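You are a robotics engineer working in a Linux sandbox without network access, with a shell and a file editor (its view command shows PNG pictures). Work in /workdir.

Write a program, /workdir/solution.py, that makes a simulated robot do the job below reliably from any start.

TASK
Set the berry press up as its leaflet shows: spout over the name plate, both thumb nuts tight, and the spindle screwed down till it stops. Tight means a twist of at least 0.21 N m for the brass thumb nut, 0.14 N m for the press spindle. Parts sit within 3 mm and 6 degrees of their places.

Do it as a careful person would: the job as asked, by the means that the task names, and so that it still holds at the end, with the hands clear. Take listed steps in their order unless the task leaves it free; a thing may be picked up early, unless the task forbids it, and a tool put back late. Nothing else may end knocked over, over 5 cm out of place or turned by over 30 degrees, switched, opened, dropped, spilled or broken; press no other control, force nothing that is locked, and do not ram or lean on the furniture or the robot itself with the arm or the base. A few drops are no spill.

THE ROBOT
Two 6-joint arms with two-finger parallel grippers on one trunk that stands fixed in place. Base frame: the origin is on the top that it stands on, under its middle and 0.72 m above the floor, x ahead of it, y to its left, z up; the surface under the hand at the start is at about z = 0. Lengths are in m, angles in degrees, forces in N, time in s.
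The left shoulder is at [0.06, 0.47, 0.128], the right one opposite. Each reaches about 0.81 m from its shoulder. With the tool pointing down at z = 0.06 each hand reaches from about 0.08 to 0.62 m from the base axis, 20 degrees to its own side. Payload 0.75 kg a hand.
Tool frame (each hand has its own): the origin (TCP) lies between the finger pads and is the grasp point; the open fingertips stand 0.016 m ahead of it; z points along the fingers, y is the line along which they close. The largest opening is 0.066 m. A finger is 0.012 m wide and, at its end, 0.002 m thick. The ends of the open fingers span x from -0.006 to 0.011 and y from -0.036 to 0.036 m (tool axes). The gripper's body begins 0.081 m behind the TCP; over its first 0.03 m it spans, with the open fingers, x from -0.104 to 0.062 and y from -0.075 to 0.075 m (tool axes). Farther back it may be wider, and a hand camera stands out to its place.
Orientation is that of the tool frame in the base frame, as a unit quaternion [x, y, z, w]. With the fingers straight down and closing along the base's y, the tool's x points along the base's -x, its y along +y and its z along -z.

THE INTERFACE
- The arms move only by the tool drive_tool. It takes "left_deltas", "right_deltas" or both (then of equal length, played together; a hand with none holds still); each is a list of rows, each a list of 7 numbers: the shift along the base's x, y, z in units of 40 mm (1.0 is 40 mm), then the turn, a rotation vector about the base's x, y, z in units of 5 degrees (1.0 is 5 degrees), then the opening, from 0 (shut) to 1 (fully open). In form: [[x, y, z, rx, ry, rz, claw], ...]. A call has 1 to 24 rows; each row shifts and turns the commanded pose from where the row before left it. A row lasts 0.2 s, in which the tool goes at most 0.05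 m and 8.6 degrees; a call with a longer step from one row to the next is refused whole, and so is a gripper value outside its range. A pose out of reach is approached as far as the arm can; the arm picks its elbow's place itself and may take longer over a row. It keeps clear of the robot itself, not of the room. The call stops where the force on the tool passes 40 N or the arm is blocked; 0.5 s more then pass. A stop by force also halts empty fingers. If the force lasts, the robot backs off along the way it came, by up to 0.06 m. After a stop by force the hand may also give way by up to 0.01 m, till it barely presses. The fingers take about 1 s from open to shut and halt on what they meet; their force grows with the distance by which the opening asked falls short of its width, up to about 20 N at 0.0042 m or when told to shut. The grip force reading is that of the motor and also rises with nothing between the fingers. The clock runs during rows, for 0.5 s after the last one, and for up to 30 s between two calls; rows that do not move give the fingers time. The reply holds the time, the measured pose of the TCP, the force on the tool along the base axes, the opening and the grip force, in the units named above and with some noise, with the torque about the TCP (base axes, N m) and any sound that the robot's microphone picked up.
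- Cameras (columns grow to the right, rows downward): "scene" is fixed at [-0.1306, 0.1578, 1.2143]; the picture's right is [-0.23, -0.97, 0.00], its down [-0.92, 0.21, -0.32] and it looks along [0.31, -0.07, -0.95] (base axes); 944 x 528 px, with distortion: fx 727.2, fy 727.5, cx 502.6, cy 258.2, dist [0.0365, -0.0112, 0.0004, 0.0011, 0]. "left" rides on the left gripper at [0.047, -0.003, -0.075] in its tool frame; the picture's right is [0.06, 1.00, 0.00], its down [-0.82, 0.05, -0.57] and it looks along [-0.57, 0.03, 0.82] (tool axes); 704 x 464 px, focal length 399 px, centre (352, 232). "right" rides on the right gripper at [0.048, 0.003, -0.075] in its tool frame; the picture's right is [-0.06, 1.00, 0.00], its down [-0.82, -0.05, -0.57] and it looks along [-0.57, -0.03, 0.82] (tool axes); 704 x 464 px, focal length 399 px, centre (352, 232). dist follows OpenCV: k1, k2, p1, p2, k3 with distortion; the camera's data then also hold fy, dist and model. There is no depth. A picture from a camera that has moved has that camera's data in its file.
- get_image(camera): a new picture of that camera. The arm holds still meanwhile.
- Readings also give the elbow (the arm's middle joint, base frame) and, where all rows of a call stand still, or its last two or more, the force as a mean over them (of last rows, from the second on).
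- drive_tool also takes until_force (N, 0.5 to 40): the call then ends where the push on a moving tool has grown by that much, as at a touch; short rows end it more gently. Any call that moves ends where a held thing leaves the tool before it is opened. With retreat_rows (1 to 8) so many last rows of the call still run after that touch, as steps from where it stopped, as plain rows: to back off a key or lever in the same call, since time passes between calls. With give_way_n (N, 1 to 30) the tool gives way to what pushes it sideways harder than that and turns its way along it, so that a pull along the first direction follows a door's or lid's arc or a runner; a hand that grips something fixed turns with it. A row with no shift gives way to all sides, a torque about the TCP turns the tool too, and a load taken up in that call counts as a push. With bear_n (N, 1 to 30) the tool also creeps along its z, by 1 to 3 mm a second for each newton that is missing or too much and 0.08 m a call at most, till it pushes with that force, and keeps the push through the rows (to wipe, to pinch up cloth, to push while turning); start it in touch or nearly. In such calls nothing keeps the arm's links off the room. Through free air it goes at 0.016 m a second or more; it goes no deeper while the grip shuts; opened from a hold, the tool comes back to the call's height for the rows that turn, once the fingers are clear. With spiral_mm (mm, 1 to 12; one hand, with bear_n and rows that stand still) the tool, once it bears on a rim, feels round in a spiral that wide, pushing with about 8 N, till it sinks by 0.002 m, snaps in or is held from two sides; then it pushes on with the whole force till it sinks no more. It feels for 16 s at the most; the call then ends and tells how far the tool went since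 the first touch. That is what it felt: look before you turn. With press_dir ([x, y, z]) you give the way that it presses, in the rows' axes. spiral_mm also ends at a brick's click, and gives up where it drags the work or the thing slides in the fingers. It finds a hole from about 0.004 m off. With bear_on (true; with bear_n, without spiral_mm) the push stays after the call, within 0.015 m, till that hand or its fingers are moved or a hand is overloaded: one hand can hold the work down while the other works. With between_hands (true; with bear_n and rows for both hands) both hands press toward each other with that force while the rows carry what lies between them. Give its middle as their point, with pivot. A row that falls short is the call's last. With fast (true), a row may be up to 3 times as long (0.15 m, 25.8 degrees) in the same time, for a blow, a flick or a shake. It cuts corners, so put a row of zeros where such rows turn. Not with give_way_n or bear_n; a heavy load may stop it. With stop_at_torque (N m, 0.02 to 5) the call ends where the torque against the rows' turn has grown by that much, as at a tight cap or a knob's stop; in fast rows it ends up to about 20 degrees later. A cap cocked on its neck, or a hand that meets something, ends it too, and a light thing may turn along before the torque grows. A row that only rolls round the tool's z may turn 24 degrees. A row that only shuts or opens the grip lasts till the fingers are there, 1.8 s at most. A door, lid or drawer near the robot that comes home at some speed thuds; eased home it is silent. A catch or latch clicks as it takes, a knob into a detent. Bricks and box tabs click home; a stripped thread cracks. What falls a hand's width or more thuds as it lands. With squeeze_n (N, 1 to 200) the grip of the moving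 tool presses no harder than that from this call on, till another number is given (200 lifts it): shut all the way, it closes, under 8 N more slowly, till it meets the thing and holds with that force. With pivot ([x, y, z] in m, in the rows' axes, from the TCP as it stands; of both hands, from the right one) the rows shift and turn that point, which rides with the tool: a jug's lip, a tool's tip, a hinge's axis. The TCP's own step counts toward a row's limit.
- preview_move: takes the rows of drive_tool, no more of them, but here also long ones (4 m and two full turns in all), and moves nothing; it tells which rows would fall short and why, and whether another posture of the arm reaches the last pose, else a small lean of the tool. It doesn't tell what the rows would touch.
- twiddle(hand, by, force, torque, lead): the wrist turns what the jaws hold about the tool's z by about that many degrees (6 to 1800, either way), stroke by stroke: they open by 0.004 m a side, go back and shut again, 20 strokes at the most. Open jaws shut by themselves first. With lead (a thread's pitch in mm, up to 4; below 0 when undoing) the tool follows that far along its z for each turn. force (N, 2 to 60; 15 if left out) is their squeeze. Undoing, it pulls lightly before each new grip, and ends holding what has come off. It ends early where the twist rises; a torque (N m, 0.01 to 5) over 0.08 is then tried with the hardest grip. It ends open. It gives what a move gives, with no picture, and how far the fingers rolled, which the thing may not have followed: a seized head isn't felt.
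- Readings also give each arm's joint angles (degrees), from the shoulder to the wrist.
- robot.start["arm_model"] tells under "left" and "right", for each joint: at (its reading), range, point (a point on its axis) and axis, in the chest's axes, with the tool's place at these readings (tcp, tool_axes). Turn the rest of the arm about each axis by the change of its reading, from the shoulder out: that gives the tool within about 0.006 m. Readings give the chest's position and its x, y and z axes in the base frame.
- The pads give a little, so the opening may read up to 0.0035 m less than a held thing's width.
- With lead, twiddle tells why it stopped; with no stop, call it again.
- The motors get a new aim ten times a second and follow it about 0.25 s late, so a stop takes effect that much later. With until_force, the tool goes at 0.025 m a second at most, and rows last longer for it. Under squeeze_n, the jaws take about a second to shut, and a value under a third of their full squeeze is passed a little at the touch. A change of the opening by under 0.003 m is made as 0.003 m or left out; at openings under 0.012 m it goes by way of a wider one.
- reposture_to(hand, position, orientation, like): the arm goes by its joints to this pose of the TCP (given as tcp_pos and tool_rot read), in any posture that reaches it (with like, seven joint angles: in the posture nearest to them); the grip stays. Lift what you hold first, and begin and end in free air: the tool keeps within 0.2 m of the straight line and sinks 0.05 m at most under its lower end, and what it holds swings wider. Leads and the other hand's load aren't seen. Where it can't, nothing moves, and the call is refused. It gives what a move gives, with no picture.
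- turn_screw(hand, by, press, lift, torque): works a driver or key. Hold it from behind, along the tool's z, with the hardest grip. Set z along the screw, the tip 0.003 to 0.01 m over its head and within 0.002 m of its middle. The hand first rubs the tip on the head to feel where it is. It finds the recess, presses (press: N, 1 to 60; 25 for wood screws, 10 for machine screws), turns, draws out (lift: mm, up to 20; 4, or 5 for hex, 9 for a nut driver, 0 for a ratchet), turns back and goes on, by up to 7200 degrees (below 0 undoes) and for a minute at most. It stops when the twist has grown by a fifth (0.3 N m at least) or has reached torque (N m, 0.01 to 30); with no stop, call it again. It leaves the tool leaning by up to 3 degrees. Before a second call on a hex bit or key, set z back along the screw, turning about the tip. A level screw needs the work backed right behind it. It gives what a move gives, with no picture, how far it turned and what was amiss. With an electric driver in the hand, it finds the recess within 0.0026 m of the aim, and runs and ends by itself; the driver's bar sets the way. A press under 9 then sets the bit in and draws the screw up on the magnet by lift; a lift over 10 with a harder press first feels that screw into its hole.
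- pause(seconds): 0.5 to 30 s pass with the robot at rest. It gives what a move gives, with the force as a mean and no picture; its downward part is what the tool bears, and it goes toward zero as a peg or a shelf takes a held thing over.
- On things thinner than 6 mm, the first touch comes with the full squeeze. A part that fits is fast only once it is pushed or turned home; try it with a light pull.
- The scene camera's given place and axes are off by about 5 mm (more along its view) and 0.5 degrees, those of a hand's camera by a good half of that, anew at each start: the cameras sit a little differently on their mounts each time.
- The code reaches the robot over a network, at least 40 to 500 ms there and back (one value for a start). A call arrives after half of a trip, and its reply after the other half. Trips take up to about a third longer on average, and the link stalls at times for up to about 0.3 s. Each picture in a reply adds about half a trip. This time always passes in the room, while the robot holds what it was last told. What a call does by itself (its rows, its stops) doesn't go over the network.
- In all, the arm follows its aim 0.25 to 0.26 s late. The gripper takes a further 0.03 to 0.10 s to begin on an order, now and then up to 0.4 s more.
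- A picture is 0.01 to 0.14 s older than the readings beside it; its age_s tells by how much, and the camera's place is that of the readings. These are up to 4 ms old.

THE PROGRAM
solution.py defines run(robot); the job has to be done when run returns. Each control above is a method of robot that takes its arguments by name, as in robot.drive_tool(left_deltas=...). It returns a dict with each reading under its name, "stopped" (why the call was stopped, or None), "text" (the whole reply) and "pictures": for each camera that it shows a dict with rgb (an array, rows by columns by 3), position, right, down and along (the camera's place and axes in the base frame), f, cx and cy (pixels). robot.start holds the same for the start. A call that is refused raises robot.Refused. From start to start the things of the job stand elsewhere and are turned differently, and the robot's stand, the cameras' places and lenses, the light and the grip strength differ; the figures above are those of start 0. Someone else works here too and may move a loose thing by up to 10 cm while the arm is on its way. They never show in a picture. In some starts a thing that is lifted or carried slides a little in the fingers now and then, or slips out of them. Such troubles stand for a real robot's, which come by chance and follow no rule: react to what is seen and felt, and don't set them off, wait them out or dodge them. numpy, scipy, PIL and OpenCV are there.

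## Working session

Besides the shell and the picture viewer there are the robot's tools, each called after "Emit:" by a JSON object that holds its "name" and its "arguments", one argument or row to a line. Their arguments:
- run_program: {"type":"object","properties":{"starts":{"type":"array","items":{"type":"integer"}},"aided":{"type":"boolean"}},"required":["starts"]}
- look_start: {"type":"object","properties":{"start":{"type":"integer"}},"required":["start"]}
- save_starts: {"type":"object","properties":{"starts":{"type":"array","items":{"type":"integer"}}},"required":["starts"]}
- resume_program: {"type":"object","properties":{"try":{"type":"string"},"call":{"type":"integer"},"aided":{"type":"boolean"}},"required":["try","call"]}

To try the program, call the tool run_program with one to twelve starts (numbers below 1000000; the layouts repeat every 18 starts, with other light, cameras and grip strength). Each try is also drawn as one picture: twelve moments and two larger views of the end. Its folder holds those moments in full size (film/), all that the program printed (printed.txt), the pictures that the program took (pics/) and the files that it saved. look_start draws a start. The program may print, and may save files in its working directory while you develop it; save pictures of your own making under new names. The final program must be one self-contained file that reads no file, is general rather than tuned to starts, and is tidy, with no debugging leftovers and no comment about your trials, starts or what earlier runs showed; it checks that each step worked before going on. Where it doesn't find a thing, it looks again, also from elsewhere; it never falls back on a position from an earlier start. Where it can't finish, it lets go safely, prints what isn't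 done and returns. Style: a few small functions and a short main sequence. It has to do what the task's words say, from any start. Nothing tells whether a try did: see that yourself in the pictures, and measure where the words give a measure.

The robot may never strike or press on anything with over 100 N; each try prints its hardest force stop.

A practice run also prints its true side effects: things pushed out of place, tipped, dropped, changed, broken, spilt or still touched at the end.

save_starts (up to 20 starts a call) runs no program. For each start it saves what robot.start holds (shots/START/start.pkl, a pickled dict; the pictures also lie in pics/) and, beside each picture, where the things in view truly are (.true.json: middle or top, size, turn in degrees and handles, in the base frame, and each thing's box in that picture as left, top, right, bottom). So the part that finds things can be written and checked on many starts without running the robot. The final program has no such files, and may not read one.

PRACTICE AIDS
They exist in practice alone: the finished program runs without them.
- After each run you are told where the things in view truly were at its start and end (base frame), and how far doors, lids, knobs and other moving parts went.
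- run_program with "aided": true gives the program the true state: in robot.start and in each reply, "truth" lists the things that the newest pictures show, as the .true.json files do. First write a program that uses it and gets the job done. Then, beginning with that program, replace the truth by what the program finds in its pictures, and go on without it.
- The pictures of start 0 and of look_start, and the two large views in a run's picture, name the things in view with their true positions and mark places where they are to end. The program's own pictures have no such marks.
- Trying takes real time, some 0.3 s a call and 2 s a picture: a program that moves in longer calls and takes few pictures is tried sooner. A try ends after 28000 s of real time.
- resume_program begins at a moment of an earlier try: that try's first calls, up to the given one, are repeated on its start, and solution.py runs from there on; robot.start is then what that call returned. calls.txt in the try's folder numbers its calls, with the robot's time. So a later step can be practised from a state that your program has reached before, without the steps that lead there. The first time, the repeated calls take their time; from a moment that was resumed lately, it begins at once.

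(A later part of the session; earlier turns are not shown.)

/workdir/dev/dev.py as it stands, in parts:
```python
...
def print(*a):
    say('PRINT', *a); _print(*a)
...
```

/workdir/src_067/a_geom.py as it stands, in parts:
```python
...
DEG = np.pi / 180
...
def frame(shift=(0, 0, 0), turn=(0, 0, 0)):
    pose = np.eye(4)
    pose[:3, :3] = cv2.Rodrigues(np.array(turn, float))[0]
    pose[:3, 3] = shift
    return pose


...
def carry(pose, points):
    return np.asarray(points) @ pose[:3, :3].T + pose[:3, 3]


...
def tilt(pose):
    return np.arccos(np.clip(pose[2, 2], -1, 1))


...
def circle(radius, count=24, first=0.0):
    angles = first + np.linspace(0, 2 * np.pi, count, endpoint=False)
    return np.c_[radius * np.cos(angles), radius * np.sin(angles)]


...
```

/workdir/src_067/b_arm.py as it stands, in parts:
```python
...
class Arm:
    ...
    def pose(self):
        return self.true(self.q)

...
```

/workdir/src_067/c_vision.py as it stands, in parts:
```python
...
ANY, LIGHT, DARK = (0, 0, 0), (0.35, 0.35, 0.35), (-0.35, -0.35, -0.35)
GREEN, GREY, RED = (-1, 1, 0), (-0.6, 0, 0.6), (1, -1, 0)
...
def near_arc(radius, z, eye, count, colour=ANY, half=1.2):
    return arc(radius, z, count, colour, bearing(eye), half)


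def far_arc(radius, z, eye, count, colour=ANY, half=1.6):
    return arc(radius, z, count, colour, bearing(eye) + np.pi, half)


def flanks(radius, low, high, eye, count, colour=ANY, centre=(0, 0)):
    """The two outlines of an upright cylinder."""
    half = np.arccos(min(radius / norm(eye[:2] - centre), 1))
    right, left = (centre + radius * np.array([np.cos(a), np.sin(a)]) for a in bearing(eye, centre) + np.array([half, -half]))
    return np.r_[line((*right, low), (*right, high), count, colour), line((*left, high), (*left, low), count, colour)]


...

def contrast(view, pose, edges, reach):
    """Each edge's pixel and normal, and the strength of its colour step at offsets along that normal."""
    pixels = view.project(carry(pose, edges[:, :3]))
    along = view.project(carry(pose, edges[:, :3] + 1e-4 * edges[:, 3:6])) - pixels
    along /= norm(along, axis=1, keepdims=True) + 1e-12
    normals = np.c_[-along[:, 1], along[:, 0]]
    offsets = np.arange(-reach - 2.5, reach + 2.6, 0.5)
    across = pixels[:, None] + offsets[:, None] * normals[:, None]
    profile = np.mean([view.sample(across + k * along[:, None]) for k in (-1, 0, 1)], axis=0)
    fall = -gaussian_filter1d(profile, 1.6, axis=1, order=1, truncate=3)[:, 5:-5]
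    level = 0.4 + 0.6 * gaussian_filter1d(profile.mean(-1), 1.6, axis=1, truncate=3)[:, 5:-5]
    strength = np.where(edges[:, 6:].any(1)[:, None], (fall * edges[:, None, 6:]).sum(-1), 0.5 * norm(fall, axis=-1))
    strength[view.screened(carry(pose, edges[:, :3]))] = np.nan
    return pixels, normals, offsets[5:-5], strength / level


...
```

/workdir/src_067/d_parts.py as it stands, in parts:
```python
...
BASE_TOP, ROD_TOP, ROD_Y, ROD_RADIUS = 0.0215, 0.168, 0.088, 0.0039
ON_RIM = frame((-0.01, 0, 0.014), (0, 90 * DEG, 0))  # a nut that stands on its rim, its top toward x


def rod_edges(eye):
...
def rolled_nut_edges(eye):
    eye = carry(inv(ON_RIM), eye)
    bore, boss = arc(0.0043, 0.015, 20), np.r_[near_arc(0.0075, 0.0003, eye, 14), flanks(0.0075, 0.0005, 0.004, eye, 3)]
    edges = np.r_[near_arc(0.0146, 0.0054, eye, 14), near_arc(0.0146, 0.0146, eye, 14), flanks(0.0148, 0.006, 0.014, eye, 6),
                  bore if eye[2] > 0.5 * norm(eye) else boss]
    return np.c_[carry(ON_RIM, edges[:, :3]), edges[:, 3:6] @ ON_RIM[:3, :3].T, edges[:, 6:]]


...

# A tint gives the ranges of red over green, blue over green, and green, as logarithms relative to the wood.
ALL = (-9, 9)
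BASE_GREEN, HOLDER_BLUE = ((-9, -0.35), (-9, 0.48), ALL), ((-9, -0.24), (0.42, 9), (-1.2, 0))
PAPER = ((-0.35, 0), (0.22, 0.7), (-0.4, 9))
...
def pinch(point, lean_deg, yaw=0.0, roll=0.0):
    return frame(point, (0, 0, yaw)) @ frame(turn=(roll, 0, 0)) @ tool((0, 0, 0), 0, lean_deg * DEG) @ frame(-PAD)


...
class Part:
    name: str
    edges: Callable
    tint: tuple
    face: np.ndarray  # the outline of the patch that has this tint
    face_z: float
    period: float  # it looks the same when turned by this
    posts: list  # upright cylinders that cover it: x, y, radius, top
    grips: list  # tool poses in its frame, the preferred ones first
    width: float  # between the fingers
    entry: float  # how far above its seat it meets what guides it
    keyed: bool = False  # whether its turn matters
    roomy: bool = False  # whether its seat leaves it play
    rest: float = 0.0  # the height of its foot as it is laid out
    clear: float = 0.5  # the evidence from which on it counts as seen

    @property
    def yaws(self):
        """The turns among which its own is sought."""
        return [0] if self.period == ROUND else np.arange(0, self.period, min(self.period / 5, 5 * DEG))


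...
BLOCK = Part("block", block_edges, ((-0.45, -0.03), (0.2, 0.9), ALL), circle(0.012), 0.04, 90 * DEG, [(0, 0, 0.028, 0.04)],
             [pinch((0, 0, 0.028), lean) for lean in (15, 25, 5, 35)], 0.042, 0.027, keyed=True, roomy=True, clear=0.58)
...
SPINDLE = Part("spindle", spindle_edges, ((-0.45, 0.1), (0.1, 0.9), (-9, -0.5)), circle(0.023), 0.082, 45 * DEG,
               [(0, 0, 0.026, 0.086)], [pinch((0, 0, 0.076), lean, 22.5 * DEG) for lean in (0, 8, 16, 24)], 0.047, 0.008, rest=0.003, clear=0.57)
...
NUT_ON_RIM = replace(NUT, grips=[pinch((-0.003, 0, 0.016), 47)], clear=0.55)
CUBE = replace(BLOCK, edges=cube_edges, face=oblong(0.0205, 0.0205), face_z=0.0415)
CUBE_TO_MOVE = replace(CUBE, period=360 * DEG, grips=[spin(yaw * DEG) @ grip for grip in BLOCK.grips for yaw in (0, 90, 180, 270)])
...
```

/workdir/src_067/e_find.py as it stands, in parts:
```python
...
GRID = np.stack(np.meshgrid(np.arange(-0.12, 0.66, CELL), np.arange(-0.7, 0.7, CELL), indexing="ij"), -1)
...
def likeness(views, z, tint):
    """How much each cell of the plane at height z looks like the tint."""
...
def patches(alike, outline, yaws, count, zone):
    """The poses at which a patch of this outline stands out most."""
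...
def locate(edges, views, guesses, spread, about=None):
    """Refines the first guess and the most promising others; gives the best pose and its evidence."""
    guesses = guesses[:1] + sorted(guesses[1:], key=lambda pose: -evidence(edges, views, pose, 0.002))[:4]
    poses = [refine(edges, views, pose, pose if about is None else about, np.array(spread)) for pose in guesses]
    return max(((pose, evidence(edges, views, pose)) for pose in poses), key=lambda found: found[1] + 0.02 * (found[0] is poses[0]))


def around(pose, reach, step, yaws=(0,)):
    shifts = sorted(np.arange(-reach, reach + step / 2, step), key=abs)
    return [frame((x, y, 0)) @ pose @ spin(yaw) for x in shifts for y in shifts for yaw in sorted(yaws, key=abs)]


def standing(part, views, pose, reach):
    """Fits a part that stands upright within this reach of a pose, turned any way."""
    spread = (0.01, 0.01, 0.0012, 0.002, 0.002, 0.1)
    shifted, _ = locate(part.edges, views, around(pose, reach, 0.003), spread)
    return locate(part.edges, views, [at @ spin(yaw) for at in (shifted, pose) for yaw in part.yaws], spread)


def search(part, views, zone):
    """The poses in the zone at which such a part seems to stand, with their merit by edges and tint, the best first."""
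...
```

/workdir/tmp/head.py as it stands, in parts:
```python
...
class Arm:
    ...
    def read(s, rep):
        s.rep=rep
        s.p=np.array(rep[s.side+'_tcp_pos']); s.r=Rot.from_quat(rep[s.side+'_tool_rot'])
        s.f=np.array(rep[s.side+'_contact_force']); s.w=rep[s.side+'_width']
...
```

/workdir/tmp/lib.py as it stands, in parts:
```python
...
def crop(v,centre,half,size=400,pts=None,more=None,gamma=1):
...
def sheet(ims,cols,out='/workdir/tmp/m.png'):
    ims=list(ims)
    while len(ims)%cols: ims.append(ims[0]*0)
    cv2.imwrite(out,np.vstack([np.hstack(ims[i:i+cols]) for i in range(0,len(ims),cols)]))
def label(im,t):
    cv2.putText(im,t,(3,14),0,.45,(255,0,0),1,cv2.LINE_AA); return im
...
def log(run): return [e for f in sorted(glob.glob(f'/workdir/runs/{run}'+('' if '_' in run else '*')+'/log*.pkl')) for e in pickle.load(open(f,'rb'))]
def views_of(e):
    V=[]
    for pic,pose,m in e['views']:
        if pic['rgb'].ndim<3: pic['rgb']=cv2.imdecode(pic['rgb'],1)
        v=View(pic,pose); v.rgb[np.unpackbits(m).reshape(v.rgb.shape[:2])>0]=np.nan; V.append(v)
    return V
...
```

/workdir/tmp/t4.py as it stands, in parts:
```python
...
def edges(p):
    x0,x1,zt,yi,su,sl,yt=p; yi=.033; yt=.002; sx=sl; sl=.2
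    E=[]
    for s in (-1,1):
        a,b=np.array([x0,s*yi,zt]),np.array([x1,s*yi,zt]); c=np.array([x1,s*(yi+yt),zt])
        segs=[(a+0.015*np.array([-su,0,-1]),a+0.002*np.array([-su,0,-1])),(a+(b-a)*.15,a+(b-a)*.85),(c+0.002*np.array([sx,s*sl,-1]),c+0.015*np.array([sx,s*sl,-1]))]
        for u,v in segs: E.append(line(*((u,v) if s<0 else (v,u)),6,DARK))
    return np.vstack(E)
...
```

Emit:
{"name": "run_program", "arguments": {
  "starts": [131,132,133,134,135,136,137,138,140,141],
  "aided": true
}}

```text
start 131: the program ran to its end; ended at 285 s after 167 calls; force stops 0; side effects: none; picture: runs/068_start131/film.png
truly, at the start (base frame, m): juice pan middle [0.158, 0.201, 0.013], turned -124.0 degrees; slatted press drum middle [0.255, 0.43, 0.038], turned -90.0 degrees; pressing plate middle [0.431, 0.355, 0.018], turned -103.0 degrees; pressure block middle [0.451, 0.158, 0.02], turned -81.0 degrees; red yoke middle [0.116, -0.214, 0.012], turned -91.0 degrees; oak column middle [0.346, -0.251, 0.082], turned -93.0 degrees; oak column middle [0.343, -0.311, 0.082], turned -93.0 degrees; press spindle middle [0.338, -0.396, 0.047], turned -93.0 degrees; brass thumb nut middle [0.257, -0.187, 0.008], turned -114.0 degrees; brass thumb nut middle [0.176, -0.301, 0.008], turned -80.0 degrees; spindle holder middle [0.342, -0.326, 0.023], turned -93.0 degrees; carousel leaflet middle [0.502, -0.428, 0.133], turned 85.0 degrees
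truly, at the end (base frame, m): juice pan middle [0.158, 0.201, 0.013], turned -124.0 degrees; slatted press drum middle [0.255, 0.43, 0.038], turned -90.0 degrees; pressing plate middle [0.431, 0.355, 0.018], turned -103.0 degrees; pressure block middle [0.451, 0.158, 0.02], turned -81.0 degrees; red yoke middle [0.116, -0.214, 0.012], turned -91.0 degrees; oak column middle [0.347, -0.252, 0.082], turned -93.0 degrees; oak column middle [0.343, -0.311, 0.082], turned -94.0 degrees; press spindle middle [0.378, -0.398, 0.031], turned -92.0 degrees; brass thumb nut middle [0.257, -0.187, 0.008], turned -114.0 degrees; brass thumb nut middle [0.176, -0.301, 0.008], turned -80.0 degrees; spindle holder middle [0.342, -0.326, 0.023], turned -93.0 degrees

start 132: the program ran to its end; ended at 243 s after 129 calls; force stops 0; side effects: none; picture: runs/068_start132/film.png
truly, at the start (base frame, m): juice pan middle [0.137, 0.166, 0.013], turned -91.0 degrees; slatted press drum middle [0.216, 0.419, 0.038], turned -119.0 degrees; pressing plate middle [0.303, 0.22, 0.018], turned -99.0 degrees; pressure block middle [0.439, 0.134, 0.02], turned -124.0 degrees; red yoke middle [0.133, -0.23, 0.012], turned -111.0 degrees; oak column middle [0.324, -0.256, 0.082], turned -106.0 degrees; oak column middle [0.307, -0.314, 0.082], turned -106.0 degrees; press spindle middle [0.283, -0.396, 0.047], turned -106.0 degrees; brass thumb nut middle [0.257, -0.172, 0.008], turned -111.0 degrees; brass thumb nut middle [0.227, -0.242, 0.008], turned -132.0 degrees; carousel leaflet middle [0.471, -0.45, 0.133], turned 83.0 degrees; spindle holder middle [0.303, -0.329, 0.023], turned -106.0 degrees; green cross middle [0.656, -0.413, 0.006], turned 128.0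 degrees; sheep turntable middle [0.677, -0.255, 0.084], turned 83.0 degrees
truly, at the end (base frame, m):

start 133: the program ran to its end; ended at 443 s after 237 calls; force stops 0; side effects: bp spindle was dropped, not set down; picture: runs/068_start133/film.png
truly, at the start (base frame, m): juice pan middle [0.119, 0.168, 0.013], turned -114.0 degrees; slatted press drum middle [0.282, 0.393, 0.038], turned -123.0 degrees; pressing plate middle [0.381, 0.367, 0.018], turned -91.0 degrees; pressure block middle [0.35, 0.163, 0.02], turned -52.0 degrees; red yoke middle [0.1, -0.171, 0.012], turned -103.0 degrees; oak column middle [0.34, -0.237, 0.082], turned -87.0 degrees; oak column middle [0.343, -0.296, 0.082], turned -87.0 degrees; press spindle middle [0.347, -0.381, 0.047], turned -87.0 degrees; brass thumb nut middle [0.24, -0.217, 0.008], turned -90.0 degrees; brass thumb nut middle [0.18, -0.286, 0.008], turned -67.0 degrees; spindle holder middle [0.343, -0.311, 0.023], turned -87.0 degrees; carousel leaflet middle [0.528, -0.417, 0.133], turned 90.0 degrees
truly, at the end (base frame, m): juice pan middle [0.119, 0.168, 0.013], turned -114.0 degrees; slatted press drum middle [0.282, 0.393, 0.038], turned -123.0 degrees; pressing plate middle [0.381, 0.367, 0.018], turned -91.0 degrees; pressure block middle [0.35, 0.163, 0.02], turned -52.0 degrees; red yoke middle [0.1, -0.171, 0.012], turned -103.0 degrees; oak column middle [0.339, -0.238, 0.082], turned -88.0 degrees; oak column middle [0.342, -0.297, 0.082], turned -88.0 degrees; press spindle middle [0.342, -0.384, 0.047], turned -86.0 degrees; brass thumb nut middle [0.24, -0.217, 0.008], turned -90.0 degrees; brass thumb nut middle [0.18, -0.286, 0.008], turned -67.0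 degrees; spindle holder middle [0.342, -0.312, 0.023], turned -88.0 degrees; carousel leaflet middle [0.528, -0.417, 0.133], turned 90.0 degrees

start 134: the program ran to its end; ended at 285 s after 141 calls; force stops 0; side effects: none; picture: runs/068_start134/film.png
truly, at the start (base frame, m): juice pan middle [0.149, 0.177, 0.013], turned -126.0 degrees; slatted press drum middle [0.279, 0.394, 0.038], turned -112.0 degrees; pressing plate middle [0.4, 0.315, 0.018], turned -95.0 degrees; pressure block middle [0.359, 0.107, 0.02], turned -65.0 degrees; red yoke middle [0.119, -0.133, 0.012], turned -61.0 degrees; oak column middle [0.31, -0.303, 0.082], turned -98.0 degrees; oak column middle [0.302, -0.363, 0.082], turned -98.0 degrees; press spindle middle [0.291, -0.447, 0.047], turned -98.0 degrees; brass thumb nut middle [0.24, -0.199, 0.008], turned -71.0 degrees; brass thumb nut middle [0.215, -0.273, 0.008], turned -88.0 degrees; spindle holder middle [0.3, -0.378, 0.023], turned -98.0 degrees; carousel leaflet middle [0.471, -0.463, 0.133], turned 83.0 degrees
truly, at the end (base frame, m): juice pan middle [0.149, 0.177, 0.013], turned -126.0 degrees; slatted press drum middle [0.279, 0.394, 0.038], turned -112.0 degrees; pressing plate middle [0.4, 0.315, 0.018], turned -95.0 degrees; pressure block middle [0.359, 0.107, 0.02], turned -65.0 degrees; red yoke middle [0.119, -0.133, 0.012], turned -61.0 degrees; oak column middle [0.309, -0.303, 0.082], turned -98.0 degrees; oak column middle [0.301, -0.362, 0.082], turned -98.0 degrees; press spindle middle [0.287, -0.633, 0.016], turned 16.0 degrees; brass thumb nut middle [0.24, -0.199, 0.008], turned -71.0 degrees; brass thumb nut middle [0.215, -0.273, 0.008], turned -88.0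 degrees; spindle holder middle [0.299, -0.377, 0.023], turned -98.0 degrees

start 135: the program ran to its end; ended at 369 s after 189 calls; force stops 0; side effects: none; picture: runs/068_start135/film.png
truly, at the start (base frame, m): juice pan middle [0.155, 0.226, 0.013], turned -116.0 degrees; slatted press drum middle [0.287, 0.374, 0.038], turned -110.0 degrees; pressing plate middle [0.419, 0.268, 0.018], turned -120.0 degrees; pressure block middle [0.399, 0.167, 0.02], turned -112.0 degrees; red yoke middle [0.078, -0.231, 0.012], turned -76.0 degrees; oak column middle [0.278, -0.31, 0.082], turned -115.0 degrees; oak column middle [0.253, -0.364, 0.082], turned -115.0 degrees; press spindle middle [0.217, -0.441, 0.047], turned -115.0 degrees; brass thumb nut middle [0.315, -0.181, 0.008], turned -124.0 degrees; brass thumb nut middle [0.168, -0.317, 0.008], turned -125.0 degrees; spindle holder middle [0.247, -0.378, 0.023], turned -115.0 degrees; carousel leaflet middle [0.387, -0.519, 0.133], turned 76.0 degrees; press leaflet middle [0.608, 0.291, 0.133], turned -104.0 degrees
truly, at the end (base frame, m): juice pan middle [0.155, 0.226, 0.013], turned -116.0 degrees; slatted press drum middle [0.287, 0.374, 0.038], turned -110.0 degrees; pressing plate middle [0.419, 0.268, 0.018], turned -120.0 degrees; pressure block middle [0.399, 0.167, 0.02], turned -112.0 degrees; red yoke middle [0.078, -0.231, 0.012], turned -76.0 degrees; oak column middle [0.278, -0.312, 0.082], turned -116.0 degrees; oak column middle [0.251, -0.365, 0.082], turned -116.0 degrees; press spindle middle [0.262, -0.431, 0.032], turned -163.0 degrees; brass thumb nut middle [0.315, -0.181, 0.008], turned -124.0 degrees; brass thumb nut middle [0.168, -0.317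, 0.008], turned -125.0 degrees; spindle holder middle [0.245, -0.378, 0.023], turned -116.0 degrees; carousel leaflet middle [0.387, -0.519, 0.133], turned 76.0 degrees

start 136: the program ran to its end; ended at 210 s after 128 calls; force stops 0; side effects: none; picture: runs/068_start136/film.png
truly, at the start (base frame, m): juice pan middle [0.177, 0.225, 0.013], turned -115.0 degrees; slatted press drum middle [0.231, 0.439, 0.038], turned -70.0 degrees; pressing plate middle [0.355, 0.37, 0.018], turned -96.0 degrees; pressure block middle [0.439, 0.102, 0.02], turned -60.0 degrees; red yoke middle [0.1, -0.119, 0.012], turned -76.0 degrees; oak column middle [0.287, -0.228, 0.082], turned -88.0 degrees; oak column middle [0.289, -0.288, 0.082], turned -88.0 degrees; press spindle middle [0.292, -0.373, 0.047], turned -88.0 degrees; brass thumb nut middle [0.346, -0.138, 0.008], turned -115.0 degrees; brass thumb nut middle [0.128, -0.282, 0.008], turned -88.0 degrees; spindle holder middle [0.29, -0.303, 0.023], turned -88.0 degrees; press leaflet middle [0.614, 0.37, 0.133], turned -101.0 degrees
truly, at the end (base frame, m): juice pan middle [0.177, 0.225, 0.013], turned -115.0 degrees; slatted press drum middle [0.231, 0.439, 0.038], turned -70.0 degrees; pressing plate middle [0.355, 0.37, 0.018], turned -96.0 degrees; pressure block middle [0.439, 0.102, 0.02], turned -60.0 degrees; red yoke middle [0.1, -0.119, 0.012], turned -76.0 degrees; oak column middle [0.287, -0.227, 0.082], turned -88.0 degrees; oak column middle [0.289, -0.287, 0.082], turned -88.0 degrees; press spindle middle [0.361, -0.48, 0.018], turned 69.0 degrees; brass thumb nut middle [0.346, -0.138, 0.008], turned -115.0 degrees; brass thumb nut middle [0.128, -0.282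, 0.008], turned -88.0 degrees; spindle holder middle [0.289, -0.302, 0.023], turned -88.0 degrees; carousel leaflet middle [0.441, -0.452, 0.133], turned 79.0 degrees

start 137: the program ran to its end; ended at 199 s after 106 calls; force stops 0; side effects: bp spindle is still touched; picture: runs/068_start137/film.png
truly, at the start (base frame, m): juice pan middle [0.192, 0.155, 0.013], turned -97.0 degrees; slatted press drum middle [0.279, 0.376, 0.038], turned -113.0 degrees; pressing plate middle [0.395, 0.247, 0.018], turned -86.0 degrees; pressure block middle [0.36, 0.131, 0.02], turned -112.0 degrees; red yoke middle [0.083, -0.216, 0.012], turned -80.0 degrees; oak column middle [0.305, -0.301, 0.082], turned -110.0 degrees; oak column middle [0.284, -0.358, 0.082], turned -110.0 degrees; press spindle middle [0.255, -0.438, 0.047], turned -110.0 degrees; brass thumb nut middle [0.208, -0.27, 0.008], turned -65.0 degrees; brass thumb nut middle [0.184, -0.335, 0.008], turned -72.0 degrees; spindle holder middle [0.279, -0.372, 0.023], turned -110.0 degrees; carousel leaflet middle [0.435, -0.514, 0.133], turned 79.0 degrees; press leaflet middle [0.62, 0.305, 0.133], turned -101.0 degrees
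truly, at the end (base frame, m): juice pan middle [0.192, 0.155, 0.013], turned -97.0 degrees; slatted press drum middle [0.279, 0.376, 0.038], turned -113.0 degrees; pressing plate middle [0.395, 0.247, 0.018], turned -86.0 degrees; pressure block middle [0.36, 0.131, 0.02], turned -112.0 degrees; red yoke middle [0.083, -0.216, 0.012], turned -80.0 degrees; oak column middle [0.305, -0.301, 0.082], turned -110.0 degrees; oak column middle [0.284, -0.358, 0.082], turned -125.0 degrees; press spindle middle [0.212, -0.429, 0.031], turned 52.0 degrees; brass thumb nut middle [0.208, -0.27, 0.008], turned -65.0 degrees; brass thumb nut middle [0.184, -0.335, 0.008], turned -72.0 degrees; spindle holder middle [0.279, -0.372, 0.023], turned -110.0 degrees; carousel leaflet middle [0.435, -0.514, 0.133], turned 79.0 degrees

start 138: the program ran to its end; ended at 417 s after 238 calls; force stops 0; side effects: bp spindle was dropped, not set down; picture: runs/068_start138/film.png
truly, at the start (base frame, m): juice pan middle [0.107, 0.227, 0.013], turned -105.0 degrees; slatted press drum middle [0.234, 0.434, 0.038], turned -72.0 degrees; pressing plate middle [0.372, 0.339, 0.018], turned -87.0 degrees; pressure block middle [0.37, 0.22, 0.02], turned -45.0 degrees; red yoke middle [0.121, -0.177, 0.012], turned -94.0 degrees; oak column middle [0.366, -0.192, 0.082], turned -86.0 degrees; oak column middle [0.37, -0.252, 0.082], turned -86.0 degrees; press spindle middle [0.377, -0.337, 0.047], turned -86.0 degrees; brass thumb nut middle [0.296, -0.234, 0.008], turned -72.0 degrees; brass thumb nut middle [0.28, -0.178, 0.008], turned -72.0 degrees; spindle holder middle [0.371, -0.267, 0.023], turned -86.0 degrees; press leaflet middle [0.529,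 0.438, 0.133], turned -88.0 degrees
truly, at the end (base frame, m): juice pan middle [0.107, 0.227, 0.013], turned -105.0 degrees; slatted press drum middle [0.234, 0.434, 0.038], turned -72.0 degrees; pressing plate middle [0.372, 0.339, 0.018], turned -87.0 degrees; pressure block middle [0.37, 0.22, 0.02], turned -45.0 degrees; red yoke middle [0.121, -0.177, 0.012], turned -94.0 degrees; oak column middle [0.364, -0.193, 0.082], turned -88.0 degrees; oak column middle [0.366, -0.253, 0.082], turned -88.0 degrees; press spindle middle [0.366, -0.338, 0.047], turned -89.0 degrees; brass thumb nut middle [0.296, -0.234, 0.008], turned -72.0 degrees; brass thumb nut middle [0.28, -0.178, 0.008], turned -72.0 degrees; spindle holder middle [0.366, -0.268, 0.023], turned -88.0 degrees; carousel leaflet middle [0.535, -0.402, 0.133], turned 92.0 degrees

start 140: the program ran to its end; ended at 297 s after 162 calls; force stops 0; side effects: none; picture: runs/068_start140/film.png
truly, at the start (base frame, m): juice pan middle [0.209, 0.195, 0.013], turned -94.0 degrees; slatted press drum middle [0.29, 0.416, 0.038], turned -115.0 degrees; pressing plate middle [0.377, 0.361, 0.018], turned -104.0 degrees; pressure block middle [0.343, 0.258, 0.02], turned -96.0 degrees; red yoke middle [0.193, -0.24, 0.012], turned -75.0 degrees; oak column middle [0.38, -0.222, 0.082], turned -98.0 degrees; oak column middle [0.371, -0.282, 0.082], turned -98.0 degrees; press spindle middle [0.359, -0.366, 0.047], turned -98.0 degrees; brass thumb nut middle [0.285, -0.199, 0.008], turned -92.0 degrees; brass thumb nut middle [0.276, -0.329, 0.008], turned -91.0 degrees; spindle holder middle [0.369, -0.297, 0.023], turned -98.0 degrees; carousel leaflet middle [0.534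, -0.405, 0.133], turned 90.0 degrees
truly, at the end (base frame, m): juice pan middle [0.209, 0.195, 0.013], turned -94.0 degrees; slatted press drum middle [0.29, 0.416, 0.038], turned -115.0 degrees; pressing plate middle [0.377, 0.361, 0.018], turned -104.0 degrees; pressure block middle [0.343, 0.258, 0.02], turned -96.0 degrees; red yoke middle [0.193, -0.24, 0.012], turned -75.0 degrees; oak column middle [0.379, -0.222, 0.082], turned -99.0 degrees; oak column middle [0.37, -0.282, 0.082], turned -99.0 degrees; press spindle middle [0.381, -0.395, 0.037], turned -133.0 degrees; brass thumb nut middle [0.285, -0.199, 0.008], turned -92.0 degrees; brass thumb nut middle [0.276, -0.329, 0.008], turned -91.0 degrees; spindle holder middle [0.368, -0.297, 0.023], turned -99.0 degrees

start 141: the program ran to its end; ended at 226 s after 139 calls; force stops 0; side effects: bp spindle was dropped, not set down; picture: runs/068_start141/film.png
truly, at the start (base frame, m): juice pan middle [0.125, 0.211, 0.013], turned -128.0 degrees; slatted press drum middle [0.277, 0.366, 0.038], turned -110.0 degrees; pressing plate middle [0.377, 0.256, 0.018], turned -105.0 degrees; pressure block middle [0.396, 0.085, 0.02], turned -89.0 degrees; red yoke middle [0.006, -0.25, 0.012], turned -108.0 degrees; oak column middle [0.26, -0.241, 0.082], turned -116.0 degrees; oak column middle [0.234, -0.295, 0.082], turned -116.0 degrees; press spindle middle [0.197, -0.371, 0.047], turned -116.0 degrees; brass thumb nut middle [0.142, -0.176, 0.008], turned -66.0 degrees; brass thumb nut middle [0.113, -0.291, 0.008], turned -105.0 degrees; carousel leaflet middle [0.362, -0.494, 0.133], turned 77.0 degrees; spindle holder middle [0.227, -0.308, 0.023], turned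 -116.0 degrees; sheep turntable middle [0.585, -0.318, 0.084], turned 77.0 degrees; green cross middle [0.55, -0.474, 0.006], turned 122.0 degrees; press leaflet middle [0.563, 0.322, 0.133], turned -103.0 degrees
truly, at the end (base frame, m):
```

```bash
cd /workdir && for d in runs/068_start*; do echo == $(basename $d); grep -E "DROPPED|TRUTH|TROUBLE" $d/dev.txt | sed -E 's/^\[[^]]*\] //; s/\) \[\(.*//; s/TRUTH \(//; s/DROPPED/\nD/' | tr '\n' ' ' | cut -c1-420; echo; done; cat > tmp/t72.py <<'E'
exec(open('/workdir/tmp/lib.py').read())
ims=[]
for d in sorted(glob.glob('/workdir/runs/068_start*')):
    r=d.split('/')[-1]
    for e in log(r):
        if e['tag']=='lying':
            ims.append(label(crop(views_of(e)[0],e['pose'][:3,3],.09,330),r[4:]+' t%d'%e['truth']['tilt']))
sheet(ims,4)
E
python3 tmp/t72.py
```

```text
== 068_start131
 D 0.081 [0.337, -0.395, 0.047], -93.0, 0  D 0.061 [0.334, -0.396, 0.047], -94.0, 6  D 0.098 [0.378, -0.398, 0.031], -92.0, 59 

== 068_start132
 D 0.089 [0.283, -0.396, 0.047], -106.0, 0  D 0.117 [0.282, -0.397, 0.047], -106.0, 0  D 0.037 TRUTH None [] 

== 068_start133
 D 0.106 [0.346, -0.381, 0.047], -87.0, 0  D 0.092 [0.346, -0.381, 0.047], -87.0, 0  D 0.06 [0.349, -0.383, 0.047], -86.0, 5  D 0.075 [0.347, -0.381, 0.047], -87.0, 0  D 0.125 [0.346, -0.382, 0.047], -87.0, 0  D 0.165 [0.347, -0.381, 0.047], -86.0, 0  D 0.148 [0.342, -0.384, 0.047], -86.0, 7 

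== 068_start134
 D 0.047 [0.29, -0.446, 0.047], -99.0, 0 TROUBLE the right arm was stopped: stopped in row 5 (right hand): the held thing left the tool; the commanded pose is now the measured one [0.287, -0.633, 0.016], 16.0, 76 

== 068_start135
 D 0.135 [0.217, -0.442, 0.047], -117.0, 0  D 0.143 [0.216, -0.441, 0.047], -117.0, 0  D 0.117 [0.216, -0.441, 0.047], -117.0, 0  D 0.1 [0.262, -0.431, 0.032], -163.0, 102 

== 068_start136
 D 0.118 [0.292, -0.373, 0.047], -88.0, 0  D 0.073 [0.361, -0.48, 0.018], 69.0, 79 

== 068_start137
 D 0.058 [0.212, -0.429, 0.031], 51.0, 100 

== 068_start138
 D 0.061 [0.376, -0.336, 0.047], -89.0, 0  D 0.151 [0.376, -0.337, 0.047], -85.0, 0  D 0.104 [0.374, -0.337, 0.047], -86.0, 0  D 0.113 [0.373, -0.337, 0.047], -89.0, 0  D 0.111 [0.371, -0.338, 0.047], -90.0, 0  D 0.094 [0.369, -0.337, 0.047], -88.0, 0  D 0.134 [0.366, -0.338, 0.047], -89.0, 5 

== 068_start140
 D 0.082 [0.358, -0.365, 0.047], -98.0, 0  D 0.088 [0.358, -0.365, 0.047], -98.0, 0  D 0.041 [0.381, -0.395, 0.037], -133.0, 67 

== 068_start141
 D 0.12 [0.2, -0.37, 0.047], -118.0, 5 TROUBLE the spindle was not found [0.2, -0.37, 0.047], -118.0, 5  D 0.113 [0.2, -0.37, 0.047], -107.0, 7  D 0.129 TRUTH None [] 
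```

View /workdir/tmp/m.png

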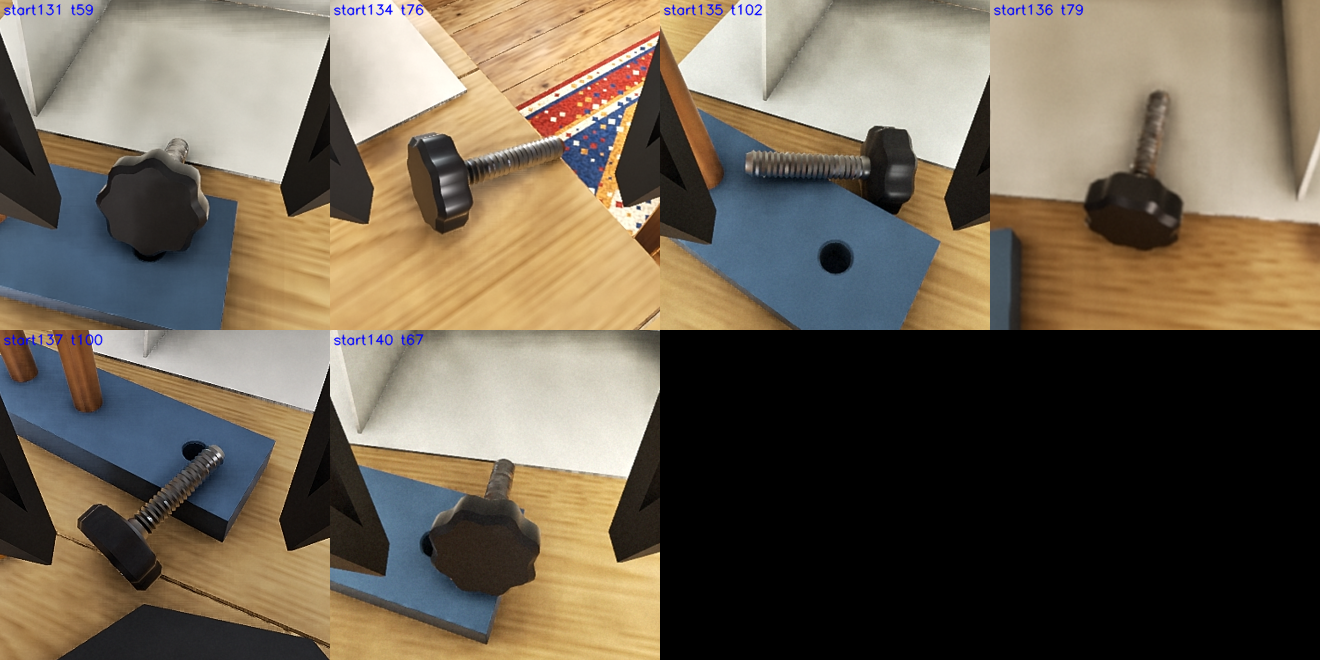

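```bash
cd /workdir && python3 - <<'E'
p='src/d_parts.py'; s=open(p).read()
s=s.replace('''ON_RIM = frame((-0.01, 0, 0.014), (0, 90 * DEG, 0))  # a nut that stands on its rim, its top toward x
''','''ON_RIM = frame((-0.01, 0, 0.014), (0, 90 * DEG, 0))  # a nut that stands on its rim, its top toward x
ON_SIDE = frame((-0.0745, 0, 0.0055), (0, 76 * DEG, 0))  # the spindle as it lies with its knob over the origin
''')
s=s.replace('''    edges = np.r_[near_arc(0.0146, 0.0054, eye, 14), near_arc(0.0146, 0.0146, eye, 14), flanks(0.0148, 0.006, 0.014, eye, 6),
                  bore if eye[2] > 0.5 * norm(eye) else boss]
    return np.c_[carry(ON_RIM, edges[:, :3]), edges[:, 3:6] @ ON_RIM[:3, :3].T, edges[:, 6:]]
''','''    return laid(ON_RIM, np.r_[near_arc(0.0146, 0.0054, eye, 14), near_arc(0.0146, 0.0146, eye, 14),
                              flanks(0.0148, 0.006, 0.014, eye, 6), bore if eye[2] > 0.5 * norm(eye) else boss])
''')
s=s.replace('''

# A tint gives''','''

def fallen_spindle_edges(eye):
    eye = carry(inv(ON_SIDE), eye)
    top, under = (far_arc, near_arc) if eye[2] > 0.077 else (near_arc, far_arc)
    return laid(ON_SIDE, np.r_[top(0.0239, 0.084, eye, 14, DARK, 1.4), under(0.0239, 0.0705, eye, 14, LIGHT, 1.4),
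                               flanks(0.0245, 0.072, 0.082, eye, 4, DARK), flanks(0.0067, 0.004, 0.05, eye, 14, GREY)])


# A tint gives''')
s=s.replace('''    clear: float = 0.5  # the evidence from which on it counts as seen
''','''    clear: float = 0.5  # the evidence from which on it counts as seen
    slants: tuple = ()  # its poses in its own frame where it leans on something
''')
s=s.replace('''CUBE = replace(BLOCK''','''FALLEN_SPINDLE = replace(SPINDLE, edges=fallen_spindle_edges, face=circle(0.019), face_z=0.035, period=360 * DEG, rest=0, width=0.048,
                         slants=[frame((0, 0, z), (0, slant * DEG, 0)) @ frame((0, 0, -0.024)) for z, slant in ((0.025, 25), (0.048, -13))],
                         grips=[pinch((0, 0, 0.025), lean, yaw) for lean in (0, 15, 30, -20) for yaw in (0, np.pi)], clear=0.7)
SPINDLE_ON_SIDE = replace(SPINDLE, grips=[pinch((0, 0, 0.076), 40, 22.5 * DEG)])
CUBE = replace(BLOCK''')
open(p,'w').write(s)
p='src/c_vision.py'; s=open(p).read()
s=s.replace('''def contrast(view''','''def laid(pose, edges):
    return np.c_[carry(pose, edges[:, :3]), edges[:, 3:6] @ pose[:3, :3].T, edges[:, 6:]]


def contrast(view''')
open(p,'w').write(s)
p='src/e_find.py'; s=open(p).read()
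s=s.replace('''    spread = (0.01, 0.01, 0.0012, 0.002, 0.002, 0.1)
''','''    if part.slants:
        guesses = [at @ slant for at in around(pose, 0.012, 0.006, part.yaws[::2]) for slant in (np.eye(4), *part.slants)]
        return locate(part.edges, views, guesses, (0.01, 0.01, 0.005, 0.002, 0.15, 0.1))
    spread = (0.01, 0.01, 0.0012, 0.002, 0.002, 0.1)
''')
open(p,'w').write(s)
E
cat > tmp/t73.py <<'E'
exec(open('/workdir/tmp/lib.py').read())
part=FALLEN_SPINDLE; ims=[]
zone=(norm(GRID-(0.06,-0.47),axis=-1)>.11)&(norm(GRID-(0.06,-0.47),axis=-1)<.66)&(abs(GRID[...,1])<.62)&(GRID[...,0]>-.06)&(norm(GRID,axis=-1)>.09)&(norm(GRID-(.25,0),axis=-1)>.085)
for s in (131,134,135,136,137,140):
    L=log(f'068_start{s}')
    for e in L:
        if e['tag']=='survey' and 'truth' in e:
            V=views_of(e); T=e['truth']
            C=patches(likeness(V,part.face_z,part.tint),part.face,[0],4,zone)
            print(s,T['tilt'],[(((p[:2,3]-T['centre'][:2])*1e3).round().tolist(),round(float(c),2)) for p,c in C])
E
python3 tmp/t73.py
```

```text
131 59 [([164.0, -142.0], 0.63), ([180.0, 64.0], 0.59), ([196.0, -156.0], 0.37), ([-382.0, 488.0], 0.35)]
131 59 [([168.0, -146.0], 0.63), ([-28.0, 2.0], 0.55), ([186.0, 60.0], 0.49), ([214.0, -166.0], 0.29)]
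131 59 [([162.0, -140.0], 0.64), ([178.0, 58.0], 0.52), ([-438.0, -24.0], 0.38), ([-386.0, 492.0], 0.35)]
134 76 [([5.0, 29.0], 0.58), ([249.0, 267.0], 0.55), ([229.0, 61.0], 0.5), ([245.0, 233.0], 0.46)]
134 76 [([247.0, 265.0], 0.64), ([227.0, 59.0], 0.62), ([7.0, 27.0], 0.54), ([249.0, 231.0], 0.47)]
134 76 [([5.0, 29.0], 0.58), ([247.0, 267.0], 0.55), ([229.0, 61.0], 0.5), ([245.0, 231.0], 0.49)]
135 102 [([204.0, -3.0], 0.7), ([4.0, -29.0], 0.59), ([396.0, -87.0], 0.54), ([-288.0, 545.0], 0.41)]
135 102 [([206.0, -7.0], 0.63), ([396.0, -105.0], 0.55), ([396.0, -139.0], 0.49), ([24.0, -29.0], 0.35)]
135 102 [([204.0, -5.0], 0.7), ([6.0, -31.0], 0.57), ([160.0, -189.0], 0.36), ([198.0, -39.0], 0.36)]
136 79 [([-23.0, 12.0], 0.67), ([123.0, -78.0], 0.62), ([-393.0, 632.0], 0.47), ([-373.0, 582.0], 0.42)]
136 79 [([125.0, -80.0], 0.63), ([-19.0, 12.0], 0.59), ([91.0, -82.0], 0.29), ([-71.0, 226.0], 0.27)]
136 79 [([-23.0, 12.0], 0.64), ([121.0, -78.0], 0.61), ([-73.0, 226.0], 0.41), ([155.0, 116.0], 0.39)]
137 100 [([-30.0, 17.0], 0.58), ([294.0, 1.0], 0.56), ([286.0, -49.0], 0.46), ([254.0, -191.0], 0.44)]
137 100 [([292.0, 1.0], 0.66), ([254.0, -191.0], 0.47), ([282.0, -91.0], 0.44), ([290.0, -39.0], 0.42)]
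137 100 [([292.0, -1.0], 0.57), ([-30.0, 17.0], 0.54), ([284.0, -49.0], 0.45), ([254.0, -191.0], 0.43)]
140 67 [([201.0, 89.0], 0.61), ([-17.0, -1.0], 0.53), ([191.0, -117.0], 0.5), ([205.0, 39.0], 0.47)]
140 67 [([205.0, 91.0], 0.67), ([207.0, -115.0], 0.56), ([-19.0, -5.0], 0.44), ([173.0, -123.0], 0.37)]
140 67 [([201.0, 87.0], 0.61), ([-19.0, -1.0], 0.55), ([187.0, -117.0], 0.51), ([205.0, 37.0], 0.49)]
```

```bash
cd /workdir && sed -i 's/around(pose, 0.012, 0.006, part.yaws\[::2\])/around(pose, 0.006, 0.006, part.yaws[::2])/' src/e_find.py && cat > tmp/t73.py <<'E'
exec(open('/workdir/tmp/lib.py').read())
part=FALLEN_SPINDLE; ims=[]
zone=(norm(GRID-(0.06,-0.47),axis=-1)>.11)&(norm(GRID-(0.06,-0.47),axis=-1)<.66)&(abs(GRID[...,1])<.62)&(GRID[...,0]>-.06)&(norm(GRID,axis=-1)>.09)&(norm(GRID-(.25,0),axis=-1)>.085)
def rep(p,c,T):
    q=p@ON_SIDE; return '(%s t%.0f %.2f)'%(' '.join('%.0f'%v for v in (carry(q,(0,0,.043))-T['centre'])*1e3),tilt(q)/DEG,c)
for s in (131,134,135,136,137,140):
    L=log(f'068_start{s}'); close=views_of([e for e in L if e['tag']=='lying'][0]); done=False
    for e in L:
        if e['tag']=='survey' and 'truth' in e:
            V=views_of(e); T=e['truth']; t=time.time()
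            F=search(part,V,zone); p,c=standing(part,close[:1],F[0][0],.006)
            print(s,T['tilt'],*[rep(*f,T) for f in F[:2]],'close',rep(p,c,T),'%.0fs'%(time.time()-t))
            if not done:
                done=True
                for v in close[:2]: ims.append(label(crop(v,T['centre'],.07,330,carry(p,part.edges(carry(inv(p),v.pose[:3,3]))[:,:3])),str(s)))
sheet(ims,4)
E
timeout 570 python3 tmp/t73.py
```

```text
131 59 (-18 24 -4 t58 0.55) (209 88 1 t102 0.47) close (-21 27 2 t64 0.52) 10s
131 59 (-1 -1 -4 t59 0.69) (193 -118 -0 t61 0.48) close (-20 28 1 t65 0.49) 8s
131 59 (181 -167 1 t104 0.52) (145 58 -15 t76 0.36) close (167 -116 -5 t91 0.48) 10s
134 76 (4 -2 -1 t75 0.59) (196 61 -0 t76 0.36) close (0 -1 -0 t73 0.61) 10s
134 76 (2 -1 4 t80 0.59) (254 238 16 t100 0.44) close (1 -0 3 t78 0.49) 10s
134 76 (-4 4 -1 t75 0.72) (258 214 16 t62 0.38) close (5 -2 -10 t75 0.60) 10s
135 102 (3 0 -2 t98 0.53) (222 -27 -10 t79 0.42) close (2 0 -5 t99 0.62) 10s
135 102 (415 -98 -2 t94 0.57) (414 -90 -0 t64 0.54) close (415 -98 -2 t94 0.43) 10s
135 102 (7 -6 -10 t76 0.55) (241 5 -2 t97 0.53) close (2 0 -3 t99 0.62) 10s
136 79 (10 1 -10 t71 0.56) (90 -78 -2 t76 0.42) close (-27 -19 13 t108 0.46) 9s
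136 79 (151 -52 -2 t74 0.53) (7 1 -3 t72 0.46) close (113 -94 17 t65 0.34) 10s
136 79 (-33 -24 16 t109 0.51) (134 -104 19 t63 0.45) close (-25 -29 8 t111 0.51) 10s
137 100 (-63 28 -12 t81 0.60) (281 -185 1 t103 0.45) close (5 8 -26 t65 0.50) 10s
137 100 (275 -183 2 t63 0.46) (280 89 3 t66 0.35) close (275 -183 2 t63 0.43) 10s
137 100 (-1 1 -0 t102 0.57) (300 -72 -15 t75 0.41) close (-1 1 -2 t97 0.45) 10s
140 67 (8 -1 -14 t76 0.52) (228 105 -6 t102 0.45) close (14 1 -20 t71 0.50) 10s
140 67 (229 -136 -23 t78 0.46) (172 91 -21 t76 0.44) close (193 -144 -7 t62 0.52) 10s
140 67 (8 1 -18 t74 0.51) (168 87 -5 t101 0.41) close (14 1 -26 t63 0.50) 10s
```

View /workdir/tmp/m.png

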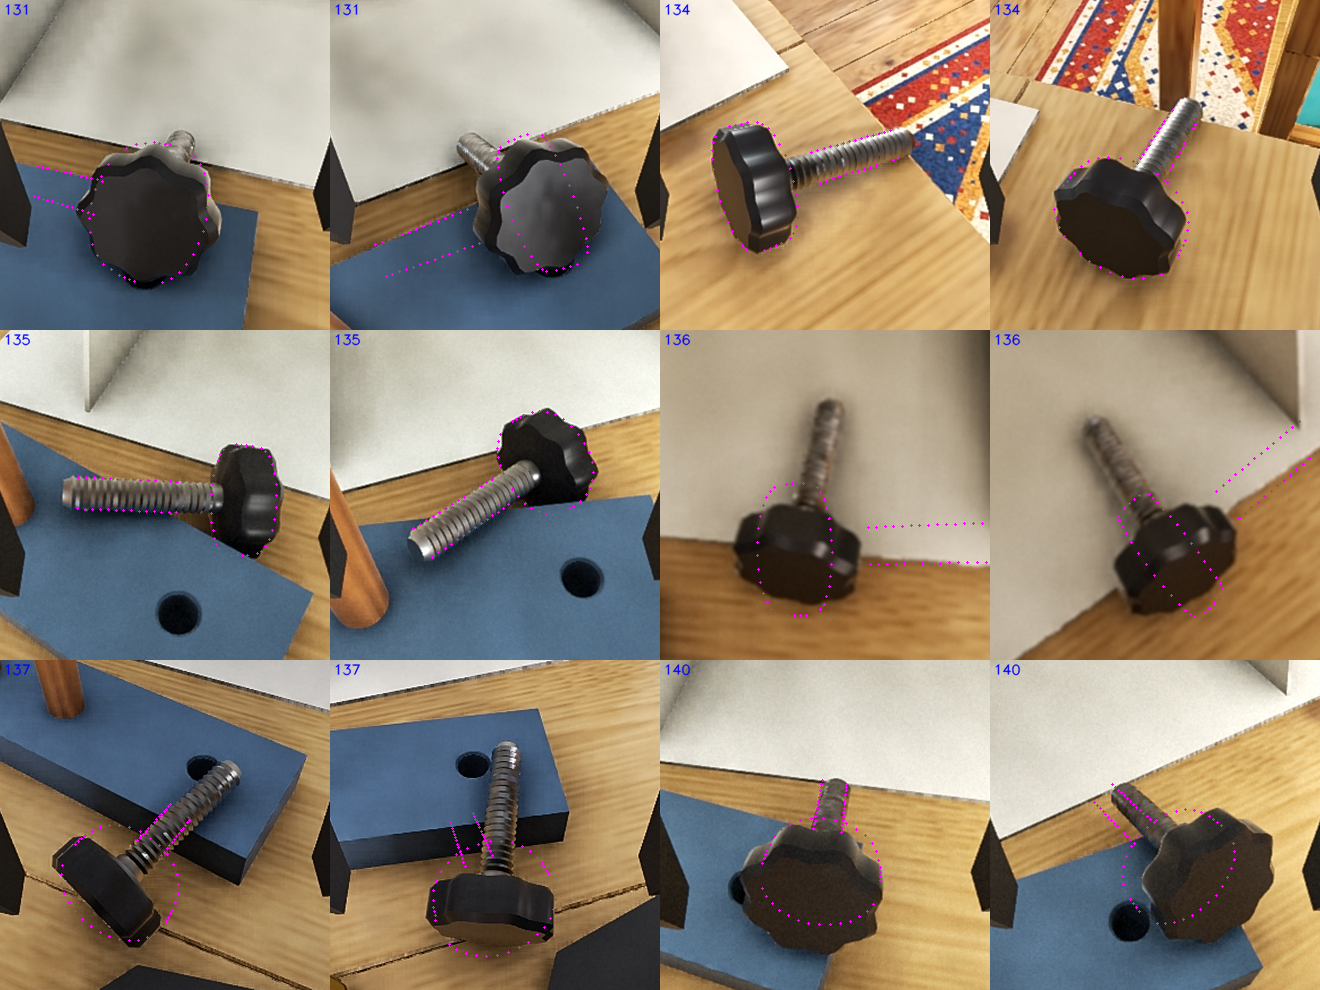

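```bash
cd /workdir && python3 - <<'E'
p='src/d_parts.py'; s=open(p).read()
a=s.index('def fallen_spindle_edges'); b=s.index('# A tint gives')
s=s[:a]+'''def fallen_spindle_edges(eye):
    eye = carry(inv(ON_SIDE), eye)
    far, near, colour = (0.0825, 0.0705, DARK) if eye[2] > 0.077 else (0.0705, 0.0825, LIGHT)
    knob = np.r_[far_arc(0.0242, far, eye, 16, colour, 1.5), near_arc(0.0242, near, eye, 16, colour, 1.5), flanks(0.0245, 0.072, 0.081, eye, 3, DARK)]
    shaft = flanks(0.0067, 0.004, 0.058, eye, 14)
    in_sight = (0.0705 - shaft[:, 2]) * norm(eye[:2]) > 0.024 * (eye[2] - shaft[:, 2])
    return laid(ON_SIDE, np.r_[knob, shaft[in_sight], near_arc(0.005, 0, eye, 5)])


'''+s[b:]
open(p,'w').write(s)
E
timeout 570 python3 tmp/t73.py
```

```text
131 59 (197 -158 2 t101 0.76) (-3 -0 -3 t62 0.72) close (173 -102 1 t70 0.48) 10s
131 59 (-2 -1 -6 t60 0.84) (198 -158 2 t100 0.74) close (-4 6 -12 t57 0.73) 9s
131 59 (195 -158 2 t102 0.69) (-444 -57 1 t98 0.55) close (173 -102 1 t70 0.48) 10s
134 76 (0 -0 -2 t74 0.81) (256 40 15 t101 0.60) close (-1 1 1 t73 0.80) 10s
134 76 (1 -1 -0 t75 0.87) (259 36 11 t98 0.74) close (-1 1 2 t74 0.83) 11s
134 76 (1 0 -2 t73 0.86) (262 44 19 t106 0.66) close (-1 1 1 t73 0.80) 10s
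135 102 (4 -2 -4 t103 0.83) (237 8 -21 t71 0.62) close (3 -2 -5 t104 0.86) 11s
135 102 (407 -71 -2 t64 0.56) (413 -113 -0 t65 0.55) close (407 -71 -2 t64 0.43) 11s
135 102 (4 -3 -7 t101 0.84) (218 -26 -13 t75 0.62) close (3 -2 -5 t104 0.86) 10s
136 79 (8 4 -5 t79 0.93) (149 -100 15 t102 0.71) close (7 4 -4 t79 0.82) 10s
136 79 (7 7 -3 t76 0.83) (148 -107 -3 t70 0.60) close (7 6 -6 t77 0.83) 9s
136 79 (8 5 -3 t79 0.93) (156 -99 12 t102 0.64) close (6 4 -3 t79 0.82) 9s
137 100 (-3 0 0 t105 0.83) (279 -226 -1 t104 0.60) close (-3 -0 -4 t108 0.71) 10s
137 100 (321 31 0 t101 0.56) (273 -221 -18 t74 0.56) close (332 -20 -14 t75 0.59) 10s
137 100 (-3 1 -10 t79 0.83) (275 -223 2 t106 0.60) close (-6 -3 7 t111 0.77) 10s
140 67 (2 0 -11 t71 0.83) (215 -122 -5 t64 0.61) close (-2 -1 -8 t71 0.67) 9s
140 67 (241 -125 -2 t103 0.59) (4 0 -13 t76 0.57) close (211 -87 -7 t89 0.58) 9s
140 67 (8 1 -20 t70 0.81) (219 -122 -11 t66 0.61) close (-2 1 -9 t73 0.68) 9s
```

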